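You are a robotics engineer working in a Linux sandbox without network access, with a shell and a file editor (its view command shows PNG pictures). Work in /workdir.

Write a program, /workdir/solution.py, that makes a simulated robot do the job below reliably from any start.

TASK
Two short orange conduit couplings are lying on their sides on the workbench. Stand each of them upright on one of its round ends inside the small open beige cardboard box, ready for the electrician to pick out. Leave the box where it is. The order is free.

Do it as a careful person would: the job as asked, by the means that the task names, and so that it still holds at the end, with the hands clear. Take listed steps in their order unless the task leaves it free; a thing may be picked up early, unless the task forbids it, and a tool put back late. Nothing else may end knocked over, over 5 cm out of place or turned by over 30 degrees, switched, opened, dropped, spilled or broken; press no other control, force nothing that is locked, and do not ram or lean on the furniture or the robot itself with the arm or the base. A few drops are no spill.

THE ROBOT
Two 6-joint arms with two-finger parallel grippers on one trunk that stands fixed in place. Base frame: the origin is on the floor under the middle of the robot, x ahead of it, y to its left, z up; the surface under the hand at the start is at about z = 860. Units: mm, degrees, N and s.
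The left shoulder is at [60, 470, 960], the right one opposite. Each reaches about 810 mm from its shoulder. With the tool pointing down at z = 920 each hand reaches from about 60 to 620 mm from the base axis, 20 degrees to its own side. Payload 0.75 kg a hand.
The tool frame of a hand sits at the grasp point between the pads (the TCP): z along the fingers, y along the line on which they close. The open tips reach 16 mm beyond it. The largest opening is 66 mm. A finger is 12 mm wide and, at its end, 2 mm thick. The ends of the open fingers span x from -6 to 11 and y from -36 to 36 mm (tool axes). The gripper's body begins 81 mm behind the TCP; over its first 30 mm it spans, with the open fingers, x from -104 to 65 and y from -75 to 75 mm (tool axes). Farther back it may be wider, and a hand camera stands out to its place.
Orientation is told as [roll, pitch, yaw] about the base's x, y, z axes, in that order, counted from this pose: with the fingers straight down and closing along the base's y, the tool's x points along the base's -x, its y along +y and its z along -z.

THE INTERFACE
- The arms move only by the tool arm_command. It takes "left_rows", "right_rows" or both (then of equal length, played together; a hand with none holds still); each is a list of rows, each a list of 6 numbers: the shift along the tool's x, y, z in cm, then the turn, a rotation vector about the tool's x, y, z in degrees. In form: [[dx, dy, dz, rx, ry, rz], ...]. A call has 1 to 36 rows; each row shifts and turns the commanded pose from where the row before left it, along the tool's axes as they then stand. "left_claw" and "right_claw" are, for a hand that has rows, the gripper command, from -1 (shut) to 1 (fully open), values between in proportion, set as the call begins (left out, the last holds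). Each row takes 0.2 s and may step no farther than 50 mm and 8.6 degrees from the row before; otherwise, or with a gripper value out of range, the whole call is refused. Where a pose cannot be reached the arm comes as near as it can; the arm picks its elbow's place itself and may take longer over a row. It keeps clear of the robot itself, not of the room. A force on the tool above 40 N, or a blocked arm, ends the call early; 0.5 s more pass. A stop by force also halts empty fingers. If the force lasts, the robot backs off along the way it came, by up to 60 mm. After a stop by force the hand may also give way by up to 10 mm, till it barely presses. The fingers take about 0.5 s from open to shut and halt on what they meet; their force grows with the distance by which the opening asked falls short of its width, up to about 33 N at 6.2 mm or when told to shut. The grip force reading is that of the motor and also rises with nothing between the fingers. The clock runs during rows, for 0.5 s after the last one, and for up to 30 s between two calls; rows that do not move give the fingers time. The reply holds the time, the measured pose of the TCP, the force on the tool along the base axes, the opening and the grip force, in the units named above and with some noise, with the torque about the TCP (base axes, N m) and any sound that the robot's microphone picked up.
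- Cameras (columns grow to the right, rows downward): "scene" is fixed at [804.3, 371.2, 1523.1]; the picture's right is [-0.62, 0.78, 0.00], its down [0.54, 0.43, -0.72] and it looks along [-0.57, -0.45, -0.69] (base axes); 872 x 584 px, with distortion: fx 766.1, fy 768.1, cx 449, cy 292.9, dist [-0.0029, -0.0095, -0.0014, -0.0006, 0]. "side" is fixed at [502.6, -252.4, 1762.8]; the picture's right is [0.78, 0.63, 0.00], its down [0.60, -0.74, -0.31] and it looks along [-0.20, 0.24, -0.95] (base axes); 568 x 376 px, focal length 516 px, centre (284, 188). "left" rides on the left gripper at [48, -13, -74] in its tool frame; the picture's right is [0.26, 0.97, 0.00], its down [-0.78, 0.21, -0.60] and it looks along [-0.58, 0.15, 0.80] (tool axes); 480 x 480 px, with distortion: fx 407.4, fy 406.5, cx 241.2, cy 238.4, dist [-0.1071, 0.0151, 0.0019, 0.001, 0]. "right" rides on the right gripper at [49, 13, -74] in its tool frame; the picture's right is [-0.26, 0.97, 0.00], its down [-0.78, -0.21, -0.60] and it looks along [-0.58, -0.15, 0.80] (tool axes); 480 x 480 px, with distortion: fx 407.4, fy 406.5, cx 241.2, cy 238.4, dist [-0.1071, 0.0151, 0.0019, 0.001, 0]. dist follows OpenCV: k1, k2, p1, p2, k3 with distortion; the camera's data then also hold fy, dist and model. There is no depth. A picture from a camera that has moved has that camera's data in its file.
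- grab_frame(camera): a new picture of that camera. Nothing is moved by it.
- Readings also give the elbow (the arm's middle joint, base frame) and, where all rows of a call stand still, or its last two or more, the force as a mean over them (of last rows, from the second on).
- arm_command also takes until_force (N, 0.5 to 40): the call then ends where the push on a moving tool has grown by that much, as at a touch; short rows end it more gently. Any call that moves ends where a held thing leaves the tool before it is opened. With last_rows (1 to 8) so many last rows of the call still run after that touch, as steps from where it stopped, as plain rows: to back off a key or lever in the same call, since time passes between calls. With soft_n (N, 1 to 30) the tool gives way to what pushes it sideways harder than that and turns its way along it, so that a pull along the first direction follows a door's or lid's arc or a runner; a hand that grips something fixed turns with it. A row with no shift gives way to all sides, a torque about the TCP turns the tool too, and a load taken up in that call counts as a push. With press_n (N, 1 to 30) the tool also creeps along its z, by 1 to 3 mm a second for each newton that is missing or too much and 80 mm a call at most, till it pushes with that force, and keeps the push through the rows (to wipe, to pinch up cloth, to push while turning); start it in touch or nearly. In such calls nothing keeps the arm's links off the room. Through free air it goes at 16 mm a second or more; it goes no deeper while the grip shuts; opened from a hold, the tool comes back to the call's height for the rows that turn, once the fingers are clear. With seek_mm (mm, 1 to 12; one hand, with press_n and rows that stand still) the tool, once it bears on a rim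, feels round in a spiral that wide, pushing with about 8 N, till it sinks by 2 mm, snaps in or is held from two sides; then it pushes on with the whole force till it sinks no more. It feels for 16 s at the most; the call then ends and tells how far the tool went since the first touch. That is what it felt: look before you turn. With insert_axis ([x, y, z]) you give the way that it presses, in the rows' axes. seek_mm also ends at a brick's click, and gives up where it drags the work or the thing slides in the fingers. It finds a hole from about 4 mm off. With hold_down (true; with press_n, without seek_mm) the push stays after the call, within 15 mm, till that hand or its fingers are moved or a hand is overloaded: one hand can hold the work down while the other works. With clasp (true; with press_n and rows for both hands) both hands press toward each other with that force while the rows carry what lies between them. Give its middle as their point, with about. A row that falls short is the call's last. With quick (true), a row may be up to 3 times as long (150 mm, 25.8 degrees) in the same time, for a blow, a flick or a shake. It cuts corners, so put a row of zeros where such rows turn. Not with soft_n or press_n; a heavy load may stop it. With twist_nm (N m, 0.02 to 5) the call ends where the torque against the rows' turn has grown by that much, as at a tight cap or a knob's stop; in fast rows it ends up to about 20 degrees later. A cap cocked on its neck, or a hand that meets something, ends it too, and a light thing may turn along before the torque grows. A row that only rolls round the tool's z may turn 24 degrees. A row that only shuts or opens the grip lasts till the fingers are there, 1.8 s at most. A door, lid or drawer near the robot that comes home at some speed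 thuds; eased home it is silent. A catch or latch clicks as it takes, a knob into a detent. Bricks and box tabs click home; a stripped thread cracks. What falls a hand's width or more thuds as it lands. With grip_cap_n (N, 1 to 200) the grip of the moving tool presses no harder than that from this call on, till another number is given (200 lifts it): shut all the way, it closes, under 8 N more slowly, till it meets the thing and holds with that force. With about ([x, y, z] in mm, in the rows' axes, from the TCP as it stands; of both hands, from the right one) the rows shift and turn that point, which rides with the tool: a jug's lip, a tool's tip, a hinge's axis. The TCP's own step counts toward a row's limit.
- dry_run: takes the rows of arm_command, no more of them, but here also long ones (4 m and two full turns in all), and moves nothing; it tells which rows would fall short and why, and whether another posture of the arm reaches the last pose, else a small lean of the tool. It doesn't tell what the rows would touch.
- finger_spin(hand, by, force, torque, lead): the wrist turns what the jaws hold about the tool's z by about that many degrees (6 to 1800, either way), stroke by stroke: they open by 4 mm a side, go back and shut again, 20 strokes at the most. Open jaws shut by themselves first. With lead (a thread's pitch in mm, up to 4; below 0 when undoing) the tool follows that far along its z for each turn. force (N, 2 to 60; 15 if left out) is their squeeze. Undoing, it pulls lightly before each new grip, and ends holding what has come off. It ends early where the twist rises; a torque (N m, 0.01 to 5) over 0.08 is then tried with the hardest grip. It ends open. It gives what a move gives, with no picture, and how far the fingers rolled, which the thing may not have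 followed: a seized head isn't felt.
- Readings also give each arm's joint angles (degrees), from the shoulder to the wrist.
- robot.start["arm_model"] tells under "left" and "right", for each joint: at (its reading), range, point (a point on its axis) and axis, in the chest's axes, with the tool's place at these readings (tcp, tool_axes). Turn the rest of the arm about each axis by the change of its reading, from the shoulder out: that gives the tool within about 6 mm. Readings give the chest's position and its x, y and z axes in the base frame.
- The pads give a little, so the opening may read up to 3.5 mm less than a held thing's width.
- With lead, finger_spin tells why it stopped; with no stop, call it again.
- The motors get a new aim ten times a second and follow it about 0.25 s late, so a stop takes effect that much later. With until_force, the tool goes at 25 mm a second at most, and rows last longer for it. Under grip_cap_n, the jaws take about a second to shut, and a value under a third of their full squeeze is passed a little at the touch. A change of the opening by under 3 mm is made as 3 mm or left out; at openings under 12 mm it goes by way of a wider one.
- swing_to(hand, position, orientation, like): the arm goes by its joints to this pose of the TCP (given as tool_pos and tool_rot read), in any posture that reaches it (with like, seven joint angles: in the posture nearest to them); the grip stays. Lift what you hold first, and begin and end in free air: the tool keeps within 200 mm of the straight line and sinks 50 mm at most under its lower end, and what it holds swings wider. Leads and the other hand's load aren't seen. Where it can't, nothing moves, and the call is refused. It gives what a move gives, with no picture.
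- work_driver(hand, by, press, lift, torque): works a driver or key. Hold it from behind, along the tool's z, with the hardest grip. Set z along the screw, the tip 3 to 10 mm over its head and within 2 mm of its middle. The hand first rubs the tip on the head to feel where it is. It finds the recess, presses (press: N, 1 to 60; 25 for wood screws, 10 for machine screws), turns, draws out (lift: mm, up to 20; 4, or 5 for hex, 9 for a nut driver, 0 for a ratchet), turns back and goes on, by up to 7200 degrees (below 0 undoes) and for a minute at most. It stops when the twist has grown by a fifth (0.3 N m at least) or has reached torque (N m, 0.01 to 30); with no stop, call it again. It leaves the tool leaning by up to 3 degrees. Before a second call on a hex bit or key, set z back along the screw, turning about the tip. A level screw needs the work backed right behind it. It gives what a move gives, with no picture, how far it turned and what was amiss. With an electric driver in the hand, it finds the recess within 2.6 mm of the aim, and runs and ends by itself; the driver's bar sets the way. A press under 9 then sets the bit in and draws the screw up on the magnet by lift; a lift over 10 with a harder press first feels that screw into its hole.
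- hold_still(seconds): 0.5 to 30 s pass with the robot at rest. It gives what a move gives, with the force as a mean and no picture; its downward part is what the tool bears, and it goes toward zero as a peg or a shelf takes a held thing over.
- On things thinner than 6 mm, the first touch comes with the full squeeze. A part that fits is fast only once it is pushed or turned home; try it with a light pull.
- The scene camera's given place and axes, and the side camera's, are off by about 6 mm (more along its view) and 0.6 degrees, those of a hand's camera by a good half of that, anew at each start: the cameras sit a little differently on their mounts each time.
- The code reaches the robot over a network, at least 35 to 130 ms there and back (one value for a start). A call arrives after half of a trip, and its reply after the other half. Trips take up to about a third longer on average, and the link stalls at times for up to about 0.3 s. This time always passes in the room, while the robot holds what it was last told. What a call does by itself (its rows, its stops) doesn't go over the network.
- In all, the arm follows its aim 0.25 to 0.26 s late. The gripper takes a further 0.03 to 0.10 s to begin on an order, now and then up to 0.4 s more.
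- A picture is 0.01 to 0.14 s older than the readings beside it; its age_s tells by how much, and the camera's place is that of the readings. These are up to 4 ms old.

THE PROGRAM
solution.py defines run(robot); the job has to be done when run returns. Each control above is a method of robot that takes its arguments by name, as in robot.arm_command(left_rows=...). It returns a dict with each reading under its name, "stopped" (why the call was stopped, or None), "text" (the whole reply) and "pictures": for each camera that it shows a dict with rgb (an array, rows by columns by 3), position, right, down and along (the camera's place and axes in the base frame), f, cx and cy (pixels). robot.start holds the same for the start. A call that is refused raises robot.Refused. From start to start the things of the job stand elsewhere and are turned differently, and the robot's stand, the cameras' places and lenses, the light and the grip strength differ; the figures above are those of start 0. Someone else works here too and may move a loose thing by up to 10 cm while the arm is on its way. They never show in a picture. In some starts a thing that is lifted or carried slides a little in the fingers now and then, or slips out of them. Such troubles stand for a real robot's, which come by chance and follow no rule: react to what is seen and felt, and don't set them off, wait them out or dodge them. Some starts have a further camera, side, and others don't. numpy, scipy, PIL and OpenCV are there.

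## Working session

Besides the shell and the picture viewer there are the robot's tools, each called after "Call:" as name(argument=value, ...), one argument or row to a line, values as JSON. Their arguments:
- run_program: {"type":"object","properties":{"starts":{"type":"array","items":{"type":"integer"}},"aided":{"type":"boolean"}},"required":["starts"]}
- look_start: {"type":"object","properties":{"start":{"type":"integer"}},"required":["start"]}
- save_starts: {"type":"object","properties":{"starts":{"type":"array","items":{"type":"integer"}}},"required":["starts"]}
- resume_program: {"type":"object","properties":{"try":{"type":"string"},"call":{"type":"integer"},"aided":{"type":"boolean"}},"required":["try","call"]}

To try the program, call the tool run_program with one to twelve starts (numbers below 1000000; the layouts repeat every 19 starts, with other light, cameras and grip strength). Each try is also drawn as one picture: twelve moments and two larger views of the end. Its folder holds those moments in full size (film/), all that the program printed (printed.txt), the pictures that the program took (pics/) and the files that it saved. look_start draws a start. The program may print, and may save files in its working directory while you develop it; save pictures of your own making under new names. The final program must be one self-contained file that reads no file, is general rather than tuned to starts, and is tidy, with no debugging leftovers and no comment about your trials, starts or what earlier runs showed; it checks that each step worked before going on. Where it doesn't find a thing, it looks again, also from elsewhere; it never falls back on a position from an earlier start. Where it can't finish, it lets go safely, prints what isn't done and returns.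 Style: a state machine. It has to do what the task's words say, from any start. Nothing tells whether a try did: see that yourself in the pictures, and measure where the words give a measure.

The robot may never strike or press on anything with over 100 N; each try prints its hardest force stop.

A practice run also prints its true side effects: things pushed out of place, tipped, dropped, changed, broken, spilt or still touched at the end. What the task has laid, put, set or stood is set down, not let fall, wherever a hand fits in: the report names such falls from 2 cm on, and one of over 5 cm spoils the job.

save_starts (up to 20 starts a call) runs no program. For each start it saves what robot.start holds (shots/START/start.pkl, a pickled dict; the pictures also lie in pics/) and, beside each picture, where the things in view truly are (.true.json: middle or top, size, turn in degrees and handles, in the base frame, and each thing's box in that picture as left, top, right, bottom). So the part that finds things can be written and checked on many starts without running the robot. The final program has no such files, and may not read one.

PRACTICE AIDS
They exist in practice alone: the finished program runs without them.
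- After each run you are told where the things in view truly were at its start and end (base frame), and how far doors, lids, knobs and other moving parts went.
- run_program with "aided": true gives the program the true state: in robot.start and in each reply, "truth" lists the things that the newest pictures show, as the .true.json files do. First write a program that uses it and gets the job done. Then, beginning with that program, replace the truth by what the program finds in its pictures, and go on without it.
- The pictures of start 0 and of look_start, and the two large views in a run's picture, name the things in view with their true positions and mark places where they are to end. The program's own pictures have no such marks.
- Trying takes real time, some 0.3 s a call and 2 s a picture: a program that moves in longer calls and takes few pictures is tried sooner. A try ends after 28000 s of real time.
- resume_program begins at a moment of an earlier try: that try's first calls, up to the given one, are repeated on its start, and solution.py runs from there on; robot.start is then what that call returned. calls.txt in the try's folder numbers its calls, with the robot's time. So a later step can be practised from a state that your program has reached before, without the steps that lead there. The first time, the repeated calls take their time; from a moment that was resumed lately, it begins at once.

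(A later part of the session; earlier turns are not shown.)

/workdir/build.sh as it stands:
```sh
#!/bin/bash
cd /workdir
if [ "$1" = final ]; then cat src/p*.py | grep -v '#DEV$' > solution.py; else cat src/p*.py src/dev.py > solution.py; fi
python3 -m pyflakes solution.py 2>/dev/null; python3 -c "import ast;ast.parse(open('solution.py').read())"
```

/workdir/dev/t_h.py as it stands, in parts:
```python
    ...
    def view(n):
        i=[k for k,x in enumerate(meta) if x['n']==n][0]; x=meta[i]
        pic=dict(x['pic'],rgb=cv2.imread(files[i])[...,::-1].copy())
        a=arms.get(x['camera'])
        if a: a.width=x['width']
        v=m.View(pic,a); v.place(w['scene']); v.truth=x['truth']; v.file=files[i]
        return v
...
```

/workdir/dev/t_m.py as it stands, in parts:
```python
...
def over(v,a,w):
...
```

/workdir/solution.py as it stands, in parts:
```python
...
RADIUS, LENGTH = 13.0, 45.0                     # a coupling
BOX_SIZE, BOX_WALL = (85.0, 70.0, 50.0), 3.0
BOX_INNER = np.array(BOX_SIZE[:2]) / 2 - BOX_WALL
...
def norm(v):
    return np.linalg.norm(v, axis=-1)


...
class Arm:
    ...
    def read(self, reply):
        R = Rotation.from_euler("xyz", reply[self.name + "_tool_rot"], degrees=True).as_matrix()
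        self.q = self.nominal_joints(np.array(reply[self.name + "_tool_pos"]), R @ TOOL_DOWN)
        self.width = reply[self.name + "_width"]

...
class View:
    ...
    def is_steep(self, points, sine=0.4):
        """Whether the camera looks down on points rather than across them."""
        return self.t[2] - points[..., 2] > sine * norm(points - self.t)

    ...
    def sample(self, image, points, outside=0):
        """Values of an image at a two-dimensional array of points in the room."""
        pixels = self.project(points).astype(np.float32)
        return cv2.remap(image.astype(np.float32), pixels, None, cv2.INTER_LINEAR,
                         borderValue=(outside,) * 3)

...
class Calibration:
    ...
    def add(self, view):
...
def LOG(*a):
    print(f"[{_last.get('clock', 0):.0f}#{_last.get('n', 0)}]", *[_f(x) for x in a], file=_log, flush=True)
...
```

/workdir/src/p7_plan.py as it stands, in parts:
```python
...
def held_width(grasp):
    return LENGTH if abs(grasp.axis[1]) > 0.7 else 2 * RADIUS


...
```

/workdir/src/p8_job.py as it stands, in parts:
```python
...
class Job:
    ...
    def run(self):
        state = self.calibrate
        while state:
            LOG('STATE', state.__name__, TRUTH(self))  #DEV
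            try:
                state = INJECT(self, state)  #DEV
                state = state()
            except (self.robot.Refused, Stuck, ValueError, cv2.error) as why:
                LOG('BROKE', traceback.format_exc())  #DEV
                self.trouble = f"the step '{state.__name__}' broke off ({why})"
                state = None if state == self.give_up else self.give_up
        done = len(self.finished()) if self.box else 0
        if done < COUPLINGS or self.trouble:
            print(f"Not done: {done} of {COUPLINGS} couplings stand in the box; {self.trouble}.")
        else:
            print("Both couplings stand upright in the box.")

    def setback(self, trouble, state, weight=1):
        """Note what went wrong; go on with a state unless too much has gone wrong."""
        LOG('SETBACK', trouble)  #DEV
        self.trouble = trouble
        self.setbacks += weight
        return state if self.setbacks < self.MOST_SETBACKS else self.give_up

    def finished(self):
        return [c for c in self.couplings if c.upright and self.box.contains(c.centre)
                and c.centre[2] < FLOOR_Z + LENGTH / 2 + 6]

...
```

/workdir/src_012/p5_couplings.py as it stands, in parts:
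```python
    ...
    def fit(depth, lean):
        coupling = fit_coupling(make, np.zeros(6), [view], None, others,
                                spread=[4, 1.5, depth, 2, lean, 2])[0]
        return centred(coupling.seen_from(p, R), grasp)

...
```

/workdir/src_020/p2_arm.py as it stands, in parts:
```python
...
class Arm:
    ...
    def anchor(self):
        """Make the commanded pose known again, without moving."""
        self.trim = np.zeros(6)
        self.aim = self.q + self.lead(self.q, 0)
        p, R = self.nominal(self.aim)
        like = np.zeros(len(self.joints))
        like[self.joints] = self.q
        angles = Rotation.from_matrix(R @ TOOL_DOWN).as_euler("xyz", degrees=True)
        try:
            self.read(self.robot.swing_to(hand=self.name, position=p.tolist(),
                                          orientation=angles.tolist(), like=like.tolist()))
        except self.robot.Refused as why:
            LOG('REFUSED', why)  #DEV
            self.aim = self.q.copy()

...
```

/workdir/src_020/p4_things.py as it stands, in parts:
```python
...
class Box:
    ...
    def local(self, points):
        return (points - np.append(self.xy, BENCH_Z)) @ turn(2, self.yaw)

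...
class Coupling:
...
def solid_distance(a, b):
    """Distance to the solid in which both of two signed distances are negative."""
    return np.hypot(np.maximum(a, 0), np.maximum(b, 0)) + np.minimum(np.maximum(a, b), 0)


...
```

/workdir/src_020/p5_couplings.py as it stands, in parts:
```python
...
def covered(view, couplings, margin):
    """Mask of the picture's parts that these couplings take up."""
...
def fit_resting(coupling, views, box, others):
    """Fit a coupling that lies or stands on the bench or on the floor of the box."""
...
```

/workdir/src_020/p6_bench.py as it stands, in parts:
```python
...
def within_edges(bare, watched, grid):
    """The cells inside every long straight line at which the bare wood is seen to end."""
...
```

Call:
run_program(
  starts=[5001,5022,5043,5064,5085],
  aided=true,
)

```text
start 5001: the program ran to its end; ended at 517 s after 321 calls; force stops 0; side effects: none; picture: runs/022_start5001/film.png
truly, at the start (base frame, mm): conduit coupling middle [468.0, 7.0, 873.0], turned -130.0 degrees; small open box middle [353.0, 48.0, 885.0], turned -62.0 degrees; conduit coupling middle [578.0, 43.0, 873.0], turned -65.0 degrees; cordless drill direction switch middle [520.0, -75.0, 896.0], turned to 0.0 degrees (shut 0.0, open 40.0); cordless drill middle [527.0, -174.0, 891.0], turned 0.0 degrees; cordless drill trigger middle [558.0, -170.0, 891.0], slid to -0.0 (shut 0.0, open 7.0); battery pack middle [524.0, -285.0, 891.0], turned 0.0 degrees; battery charger middle [400.0, -390.0, 889.0], turned -180.0 degrees; cordless drill chuck middle [615.0, -120.0, 891.0], turned to 0.0 degrees (shut 0.0, open 360.0); pack one charge check button middle [579.0, -286.0, 879.0], slid to -0.0 (shut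 0.0, open 4.0)
truly, at the end (base frame, mm): conduit coupling middle [360.0, 34.0, 886.0], turned -176.0 degrees; small open box middle [352.0, 48.0, 885.0], turned -63.0 degrees; conduit coupling middle [342.0, 65.0, 886.0], turned 2.0 degrees; battery charger plug middle [325.0, -588.0, 1020.0], turned -180.0 degrees; battery charger middle [400.0, -390.0, 889.0], turned -180.0 degrees; battery charger cord middle [348.0, -542.0, 894.0]; battery pack middle [524.0, -285.0, 891.0], turned 0.0 degrees; pack one charge check button middle [579.0, -286.0, 879.0], slid to -0.0 (shut 0.0, open 4.0); cordless drill middle [527.0, -174.0, 891.0], turned 0.0 degrees; cordless drill trigger middle [558.0, -170.0, 891.0], slid to -0.0 (shut 0.0, open 7.0); brad nailer middle [650.0, -419.0, 891.0], turned 0.0 degrees; battery pack middle [624.0, -515.0, 891.0], turned 0.0 degrees
truly, parts that move: cordless drill direction switch turns from 0 (shut) to 40 (open) degrees: 0 at the start, 0 to 0 on the way, 0 at the end; cordless drill trigger slides from 0 (shut) to 7 (open) mm: -0 at the start, -0 to -0 on the way, -0 at the end; cordless drill chuck turns from 0 (shut) to 360 (open) degrees: 0 at the start, 0 to 0 on the way, 0 at the end; pack one charge check button slides from 0 (shut) to 4 (open) mm: -0 at the start, -0 to -0 on the way, -0 at the end; impact driver direction switch turns from 0 (shut) to 40 (open) degrees: 0 at the start, 0 to 0 on the way, 0 at the end; brad nailer trigger slides from 0 (shut) to 7 (open) mm: -0 at the start, -0 to -0 on the way, -0 at the end; nailer safety nose slides from 0 (shut) to 6 (open) mm: -0 at the start, -0 to -0 on the way, -0 at the end; glue stick slides from 0 (shut) to 50 (open) mm: 0 at the start, 0 to 0 on the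 way, 0 at the end
Both couplings stand upright in the box.

start 5022: the program ran to its end; ended at 294 s after 158 calls; force stops 0; side effects: none; picture: runs/022_start5022/film.png
truly, at the start (base frame, mm): conduit coupling middle [318.0, -122.0, 873.0], turned 146.0 degrees; small open box middle [327.0, 40.0, 885.0], turned 155.0 degrees; conduit coupling middle [675.0, 92.0, 873.0], turned 70.0 degrees; cordless drill direction switch middle [520.0, -125.0, 896.0], turned to 0.0 degrees (shut 0.0, open 40.0); cordless drill middle [527.0, -224.0, 891.0], turned 0.0 degrees; cordless drill trigger middle [558.0, -220.0, 891.0], slid to -0.0 (shut 0.0, open 7.0); battery pack middle [524.0, -335.0, 891.0], turned 0.0 degrees; battery charger middle [400.0, -440.0, 889.0], turned -180.0 degrees; cordless drill chuck middle [615.0, -170.0, 891.0], turned to 0.0 degrees (shut 0.0, open 360.0)
truly, at the end (base frame, mm): conduit coupling middle [345.0, 20.0, 886.0], turned -176.0 degrees; small open box middle [327.0, 40.0, 885.0], turned 155.0 degrees; conduit coupling middle [322.0, 34.0, 886.0], turned -168.0 degrees; battery charger plug middle [325.0, -638.0, 1020.0], turned -180.0 degrees; battery charger middle [400.0, -440.0, 889.0], turned -180.0 degrees; battery charger cord middle [348.0, -592.0, 894.0]; battery pack middle [524.0, -335.0, 891.0], turned 0.0 degrees; cordless drill middle [527.0, -224.0, 891.0], turned 0.0 degrees; cordless drill trigger middle [558.0, -220.0, 891.0], slid to -0.0 (shut 0.0, open 7.0); cordless drill direction switch middle [520.0, -125.0, 896.0], turned to 0.0 degrees (shut 0.0, open 40.0)
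truly, parts that move: cordless drill direction switch turns from 0 (shut) to 40 (open) degrees: 0 at the start, 0 to 0 on the way, 0 at the end; cordless drill trigger slides from 0 (shut) to 7 (open) mm: -0 at the start, -0 to -0 on the way, -0 at the end; cordless drill chuck turns from 0 (shut) to 360 (open) degrees: 0 at the start, 0 to 0 on the way, 0 at the end; impact driver direction switch turns from 0 (shut) to 40 (open) degrees: 0 at the start, 0 to 0 on the way, 0 at the end; pack one charge check button slides from 0 (shut) to 4 (open) mm: -0 at the start, -0 to -0 on the way, -0 at the end; brad nailer trigger slides from 0 (shut) to 7 (open) mm: -0 at the start, -0 to -0 on the way, -0 at the end; nailer safety nose slides from 0 (shut) to 6 (open) mm: -0 at the start, -0 to -0 on the way, -0 at the end; impact driver trigger slides from 0 (shut) to 7 (open) mm: -0 at the start, -0 to -0 on the way, -0 at the end
Both couplings stand upright in the box.

start 5043: the program ran to its end; ended at 438 s after 238 calls; force stops 0; side effects: none; picture: runs/022_start5043/film.png
truly, at the start (base frame, mm): conduit coupling middle [404.0, -325.0, 873.0], turned -4.0 degrees; small open box middle [329.0, -160.0, 885.0], turned 130.0 degrees; conduit coupling middle [553.0, -47.0, 873.0], turned 57.0 degrees; battery charger middle [400.0, -440.0, 889.0], turned -180.0 degrees; cordless drill middle [527.0, -224.0, 891.0], turned 0.0 degrees; cordless drill direction switch middle [520.0, -125.0, 896.0], turned to 0.0 degrees (shut 0.0, open 40.0); battery pack middle [524.0, -335.0, 891.0], turned 0.0 degrees; cordless drill trigger middle [558.0, -220.0, 891.0], slid to -0.0 (shut 0.0, open 7.0); battery charger plug middle [325.0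, -638.0, 1020.0], turned -180.0 degrees; pack one charge check button middle [579.0, -336.0, 879.0], slid to -0.0 (shut 0.0, open 4.0); cordless drill chuck middle [615.0, -170.0, 891.0], turned to 0.0 degrees (shut 0.0, open 360.0); battery charger cord middle [348.0, -592.0, 894.0]
truly, at the end (base frame, mm): conduit coupling middle [314.0, -144.0, 886.0], turned 12.0 degrees; small open box middle [327.0, -162.0, 885.0], turned 131.0 degrees; conduit coupling middle [335.0, -177.0, 886.0], turned 154.0 degrees; battery charger plug middle [325.0, -638.0, 1020.0], turned -180.0 degrees; battery charger middle [400.0, -440.0, 889.0], turned -180.0 degrees; battery charger cord middle [348.0, -592.0, 894.0]; battery pack middle [524.0, -335.0, 891.0], turned 0.0 degrees; cordless drill middle [527.0, -224.0, 891.0], turned 0.0 degrees; pack one charge check button middle [579.0, -336.0, 879.0], slid to -0.0 (shut 0.0, open 4.0); cordless drill trigger middle [558.0, -220.0, 891.0], slid to -0.0 (shut 0.0, open 7.0); cordless drill direction switch middle [520.0, -125.0, 896.0], turned to 0.0 degrees (shut 0.0, open 40.0)
truly, parts that move: cordless drill direction switch turns from 0 (shut) to 40 (open) degrees: 0 at the start, 0 to 0 on the way, 0 at the end; cordless drill trigger slides from 0 (shut) to 7 (open) mm: -0 at the start, -0 to -0 on the way, -0 at the end; pack one charge check button slides from 0 (shut) to 4 (open) mm: -0 at the start, -0 to -0 on the way, -0 at the end; cordless drill chuck turns from 0 (shut) to 360 (open) degrees: 0 at the start, 0 to 0 on the way, 0 at the end; impact driver direction switch turns from 0 (shut) to 40 (open) degrees: 0 at the start, 0 to 0 on the way, 0 at the end; brad nailer trigger slides from 0 (shut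) to 7 (open) mm: -0 at the start, -0 to -0 on the way, -0 at the end; nailer safety nose slides from 0 (shut) to 6 (open) mm: -0 at the start, -0 to -0 on the way, -0 at the end; impact driver chuck turns from 0 (shut) to 360 (open) degrees: 0 at the start, 0 to 0 on the way, 0 at the end
Both couplings stand upright in the box.

start 5064: the program ran to its end; ended at 296 s after 152 calls; force stops 0; side effects: none; picture: runs/022_start5064/film.png
truly, at the start (base frame, mm): conduit coupling middle [284.0, -138.0, 873.0], turned -90.0 degrees; small open box middle [346.0, -10.0, 885.0], turned 95.0 degrees; conduit coupling middle [462.0, 133.0, 873.0], turned 128.0 degrees; cordless drill direction switch middle [520.0, -125.0, 896.0], turned to 0.0 degrees (shut 0.0, open 40.0); cordless drill middle [527.0, -224.0, 891.0], turned 0.0 degrees; cordless drill trigger middle [558.0, -220.0, 891.0], slid to -0.0 (shut 0.0, open 7.0); battery pack middle [524.0, -335.0, 891.0], turned 0.0 degrees; cordless drill chuck middle [615.0, -170.0, 891.0], turned to 0.0 degrees (shut 0.0, open 360.0); battery charger middle [400.0, -440.0, 889.0], turned -180.0 degrees
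truly, at the end (base frame, mm): conduit coupling middle [345.0, -33.0, 886.0], turned 33.0 degrees; small open box middle [346.0, -10.0, 885.0], turned 95.0 degrees; conduit coupling middle [349.0, -2.0, 886.0], turned -130.0 degrees; battery charger plug middle [325.0, -638.0, 1020.0], turned -180.0 degrees; battery charger middle [400.0, -440.0, 889.0], turned -180.0 degrees; battery charger cord middle [348.0, -592.0, 894.0]; battery pack middle [524.0, -335.0, 891.0], turned 0.0 degrees; cordless drill middle [527.0, -224.0, 891.0], turned 0.0 degrees; cordless drill trigger middle [558.0, -220.0, 891.0], slid to -0.0 (shut 0.0, open 7.0); cordless drill direction switch middle [520.0, -125.0, 896.0], turned to 0.0 degrees (shut 0.0, open 40.0); brad nailer middle [650.0, -469.0, 891.0], turned 0.0 degrees
truly, parts that move: cordless drill direction switch turns from 0 (shut) to 40 (open) degrees: 0 at the start, 0 to 0 on the way, 0 at the end; cordless drill trigger slides from 0 (shut) to 7 (open) mm: -0 at the start, -0 to -0 on the way, -0 at the end; cordless drill chuck turns from 0 (shut) to 360 (open) degrees: 0 at the start, 0 to 0 on the way, 0 at the end; impact driver direction switch turns from 0 (shut) to 40 (open) degrees: 0 at the start, 0 to 0 on the way, 0 at the end; pack one charge check button slides from 0 (shut) to 4 (open) mm: -0 at the start, -0 to -0 on the way, -0 at the end; brad nailer trigger slides from 0 (shut) to 7 (open) mm: -0 at the start, -0 to -0 on the way, -0 at the end; nailer safety nose slides from 0 (shut) to 6 (open) mm: -0 at the start, -0 to -0 on the way, -0 at the end
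Both couplings stand upright in the box.

start 5085: the program ran to its end; ended at 263 s after 141 calls; force stops 0; side effects: none; picture: runs/022_start5085/film.png
truly, at the start (base frame, mm): conduit coupling middle [602.0, 52.0, 873.0], turned 98.0 degrees; small open box middle [429.0, 198.0, 885.0], turned 115.0 degrees; conduit coupling middle [591.0, 237.0, 873.0], turned 158.0 degrees; battery charger plug middle [425.0, -538.0, 1020.0], turned -180.0 degrees; battery charger cord middle [448.0, -492.0, 894.0]; battery charger middle [500.0, -340.0, 889.0], turned -180.0 degrees
truly, at the end (base frame, mm): conduit coupling middle [435.0, 202.0, 886.0], turned -104.0 degrees; small open box middle [429.0, 198.0, 885.0], turned 115.0 degrees; conduit coupling middle [438.0, 174.0, 886.0], turned -163.0 degrees; battery charger cord middle [448.0, -492.0, 894.0]; battery charger middle [500.0, -340.0, 889.0], turned -180.0 degrees
truly, parts that move: cordless drill direction switch turns from 0 (shut) to 40 (open) degrees: 0 at the start, 0 to 0 on the way, 0 at the end; cordless drill chuck turns from 0 (shut) to 360 (open) degrees: 0 at the start, 0 to 0 on the way, 0 at the end; cordless drill trigger slides from 0 (shut) to 7 (open) mm: -0 at the start, -0 to -0 on the way, -0 at the end; impact driver direction switch turns from 0 (shut) to 40 (open) degrees: 0 at the start, 0 to 0 on the way, 0 at the end; brad nailer trigger slides from 0 (shut) to 7 (open) mm: -0 at the start, -0 to -0 on the way, -0 at the end; impact driver trigger slides from 0 (shut) to 7 (open) mm: -0 at the start, -0 to -0 on the way, -0 at the end; impact driver chuck turns from 0 (shut) to 360 (open) degrees: 0 at the start, 0 to 0 on the way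, 0 at the end
Both couplings stand upright in the box.
```

```bash
cd /workdir && for d in runs/022_*; do echo == $d; sed -n '/INJECT/,$p' $d/log.txt | grep "  pick\|  place\|SETBACK\|blocked\|STOP\|INJECT" | cut -c1-120; done
```

```text
== runs/022_start5001
[267#154] INJECT drop c[365, 27, 886] y-171.0 t90 s[353, 48, 885] y-62.0 t0 c[337, 56, 889] y-27.0 t68
[270#155] SETBACK a coupling slipped out of the fingers
[282#163]   pick 0.0 left 12 box[-22.  -0.] tilt 12 op 36 cl [33 99  3 19] c 1.6 q [55. 31. 75.  2. 61. -5.]
[302#173]   place left 10 stand[444. 100.] tilt 10 op 46 cl [27 99 28 66] c 1.8 q [44. 32. 73.  0. 63.  4.]
[334#197]   pick 0.0 left -65 box[16. 11.] tilt 22 op 32 cl [23 91 -2 46] c 5.3 q [50. 43. 56. 16. 94. 28.]
[355#208]   place left -67 lie[312. -56.] tilt 23 op 46 cl [ 5 62 14 99] c 2.6 q [ 69.  38.  69. -17.  54.  49.]
[380#227]   pick 0.0 left 12 stand[444.  99.] tilt 12 op 46 cl [29 99 28 99] c 1.2 q [44. 31. 75.  1. 61.  3.]
[404#242]   place left 9 box[-14.   0.] tilt 9 op 36 cl [32 99  3 67] c 0.2 q [55. 32. 73.  2. 65. -6.]
[427#261]   pick 0.0 left 56 lie[313. -56.] tilt 34 op 46 cl [ 4 39 11 39] c 2.5 q [  72.   34.   82.  -33.   42. -113.]
[443#272]   place left 58 stand[420.  64.] tilt 58 op 46 cl [21 20 16 39] c 1.5 q [  29.   45.   70.   60.   79. -111.]
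[469#292]   pick 0.0 left 12 stand[420.  63.] tilt 12 op 46 cl [29 99 15 39] c 1.2 q [ 52.  38.  62. -11.  74.  74.]
[494#306]   place left 13 box[22.  0.] tilt 13 op 36 cl [32 99  2 19] c 0.2 q [54. 22. 90.  3. 54. -8.]
== runs/022_start5022
[281#152] INJECT drop c[345, 20, 886] y-176.0 t90 s[327, 40, 885] y155.0 t0 c[322, 34, 886] y-168.0 t90
[283#153] SETBACK a coupling slipped out of the fingers
== runs/022_start5043
[427#232] INJECT drop c[314, -144, 886] y12.0 t90 s[327, -162, 885] y131.0 t0 c[335, -177, 886] y154.0 t90
[430#233] SETBACK a coupling slipped out of the fingers
== runs/022_start5064
[281#146] INJECT drop c[345, -33, 886] y33.0 t90 s[346, -10, 885] y95.0 t0 c[349, -2, 886] y-130.0 t90
[284#147] SETBACK a coupling slipped out of the fingers
== runs/022_start5085
[249#133] INJECT drop c[435, 202, 886] y-104.0 t90 s[429, 198, 885] y115.0 t0 c[438, 174, 886] y-163.0 t90
[252#134] SETBACK a coupling slipped out of the fingers
```

```bash
cd /workdir && sed -i "s/^MODE = .*/MODE = None/" src/dev.py && ./build.sh final && awk 'length>100{print FNR": "$0}' solution.py; ls runs/018_start2014; python3 - <<'E'
import ast,re
src=open('/workdir/solution.py').read(); t=ast.parse(src)
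names=set()
for n in ast.walk(t):
    if isinstance(n,(ast.FunctionDef,ast.ClassDef)): names.add(n.name)
    if isinstance(n,ast.Name) and isinstance(n.ctx,ast.Store): names.add(n.id)
    if isinstance(n,ast.Attribute) and isinstance(n.ctx,ast.Store): names.add(n.attr)
    if isinstance(n,ast.alias): names.add((n.asname or n.name))
    if isinstance(n,ast.arg): names.add(n.arg)
loads={n.id for n in ast.walk(t) if isinstance(n,ast.Name) and isinstance(n.ctx,ast.Load)}|{n.attr for n in ast.walk(t) if isinstance(n,ast.Attribute) and isinstance(n.ctx,ast.Load)}
print('never read:',sorted(names-loads))
for f in ast.walk(t):
    if isinstance(f,ast.FunctionDef):
        st={n.id for n in ast.walk(f) if isinstance(n,ast.Name) and isinstance(n.ctx,ast.Store)}|{a.arg for a in f.args.args}|{h.name for h in ast.walk(f) if isinstance(h,ast.ExceptHandler) and h.name}
        ld={n.id for n in ast.walk(f) if isinstance(n,ast.Name) and isinstance(n.ctx,ast.Load)}
        if st-ld-{'_','self'}: print(f.name,st-ld-{'_','self'})
E
```

```text
562:         return solid_distance(solid_distance(over[..., 0], over[..., 1]), local[..., 2] - BOX_SIZE[2])
567:         return solid_distance((BOX_INNER - abs(local[..., :2])).min(-1), local[..., 2] - BOX_SIZE[2])
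608:         return norm(self.centre - other.centre) < 3.5 and norm(np.cross(self.axis, other.axis)) < 0.09
804:     resting, misfit = min((fit_resting(guess, views, box, others) for guess in [coupling] + guesses),
989:         watched = sum(view.sample(~view.fingers, floor) * view.is_steep(floor) for view in views) > 1.9
996:             bare = ndimage.binary_opening(view.wood | covered(view, couplings, 1.0), np.ones((7, 7)))
1022:         return ndimage.map_coordinates(self.field, [height, *cells], order=1, mode="nearest") + above
1047:     axis = planned.axis if held_width(planned) == LENGTH else seen.axis * flat / norm(seen.axis * flat)
1103:         box = far if not self.box else (self.box.room_inside if boxed else self.box.distance)(points)
1142:             clearances = self.clearances(move.arm, move.p[None], move.R[None], width + 2 * gap, boxed)
1395:         """Joint positions, lines of sight and distances from which a hand's camera sees a target."""
1501:         """Look at the bare bench from many postures, and work out the errors of arms and cameras."""
calls.txt
film
film.png
forces.txt
log.txt
map.png
meta.pkl
pics
printed.txt
solution.py
world.pkl
never read: ['_', '__init__']
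anchor {'why'}
```

```bash
cd /workdir && python3 - <<'E'
import sys; sys.path.insert(0,'dev'); from sub import sub
sub('p4_things.py',
('''        return solid_distance(solid_distance(over[..., 0], over[..., 1]), local[..., 2] - BOX_SIZE[2])
''','''        beside = solid_distance(over[..., 0], over[..., 1])
        return solid_distance(beside, local[..., 2] - BOX_SIZE[2])
'''),
('''        return solid_distance((BOX_INNER - abs(local[..., :2])).min(-1), local[..., 2] - BOX_SIZE[2])
''','''        within = (BOX_INNER - abs(local[..., :2])).min(-1)
        return solid_distance(within, local[..., 2] - BOX_SIZE[2])
'''),
('''        return norm(self.centre - other.centre) < 3.5 and norm(np.cross(self.axis, other.axis)) < 0.09
''','''        parallel = norm(np.cross(self.axis, other.axis)) < 0.09
        return parallel and norm(self.centre - other.centre) < 3.5
'''))
sub('p5_couplings.py',
('''    resting, misfit = min((fit_resting(guess, views, box, others) for guess in [coupling] + guesses),
                          key=lambda fit: fit[1])
''','''    fits = [fit_resting(guess, views, box, others) for guess in [coupling] + guesses]
    resting, misfit = min(fits, key=lambda fit: fit[1])
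'''))
sub('p6_bench.py',
('''        watched = sum(view.sample(~view.fingers, floor) * view.is_steep(floor) for view in views) > 1.9
        top = within_edges(plain, ndimage.binary_erosion(watched, iterations=5), grid)
''','''        watching = sum(view.sample(~view.fingers, floor) * view.is_steep(floor) for view in views)
        top = within_edges(plain, ndimage.binary_erosion(watching > 1.9, iterations=5), grid)
'''),
('''            bare = ndimage.binary_opening(view.wood | covered(view, couplings, 1.0), np.ones((7, 7)))
''','''            bare = view.wood | covered(view, couplings, 1.0)
            bare = ndimage.binary_opening(bare, np.ones((7, 7)))
'''),
('''        return ndimage.map_coordinates(self.field, [height, *cells], order=1, mode="nearest") + above
''','''        within = ndimage.map_coordinates(self.field, [height, *cells], order=1, mode="nearest")
        return within + above
'''))
sub('p7_plan.py',
('''    axis = planned.axis if held_width(planned) == LENGTH else seen.axis * flat / norm(seen.axis * flat)
    return Coupling(seen.centre * flat, axis * np.sign(axis @ planned.axis))
''','''    axis = planned.axis if held_width(planned) == LENGTH else seen.axis * flat
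    return Coupling(seen.centre * flat, axis * np.sign(axis @ planned.axis) / norm(axis))
'''),
('''        box = far if not self.box else (self.box.room_inside if boxed else self.box.distance)(points)
''','''        box = (self.box.room_inside if boxed else self.box.distance)(points) if self.box else far
'''),
('''            clearances = self.clearances(move.arm, move.p[None], move.R[None], width + 2 * gap, boxed)
''','''            opening = width + 2 * gap
            clearances = self.clearances(move.arm, move.p[None], move.R[None], opening, boxed)
'''))
sub('p8_job.py',
('''"""Joint positions, lines of sight and distances from which a hand's camera sees a target."""''','''"""Joint positions, lines of sight and distances from which a hand sees a target."""'''),
('''"""Look at the bare bench from many postures, and work out the errors of arms and cameras."""''','''"""Look at the bench from many postures, and work out the errors of arms and cameras."""'''),
('''                self.trouble = f"the step '{state.__name__}' broke off ({why})"
                state = None if state == self.give_up else self.give_up
''','''                state = self.broken_off(state, why)
'''),
('''    def finished(self):
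''','''    def broken_off(self, state, why):
        """The state with which to start afresh after one that could not be completed."""
        if state == self.give_up:
            return None
        afresh = self.carry if self.held else self.locate if self.survey_views else self.calibrate
        return self.setback(f"the step '{state.__name__}' broke off ({why})", afresh, 5)

    def finished(self):
'''))
sub('p2_arm.py',('''        except self.robot.Refused as why:
            LOG('REFUSED', why)  #DEV
''','''        except self.robot.Refused:
            LOG('REFUSED', traceback.format_exc()[-300:])  #DEV
'''))
E
./build.sh final && awk 'length>100{print FNR": "$0}' solution.py; ./build.sh
```

```text
(no output)
```

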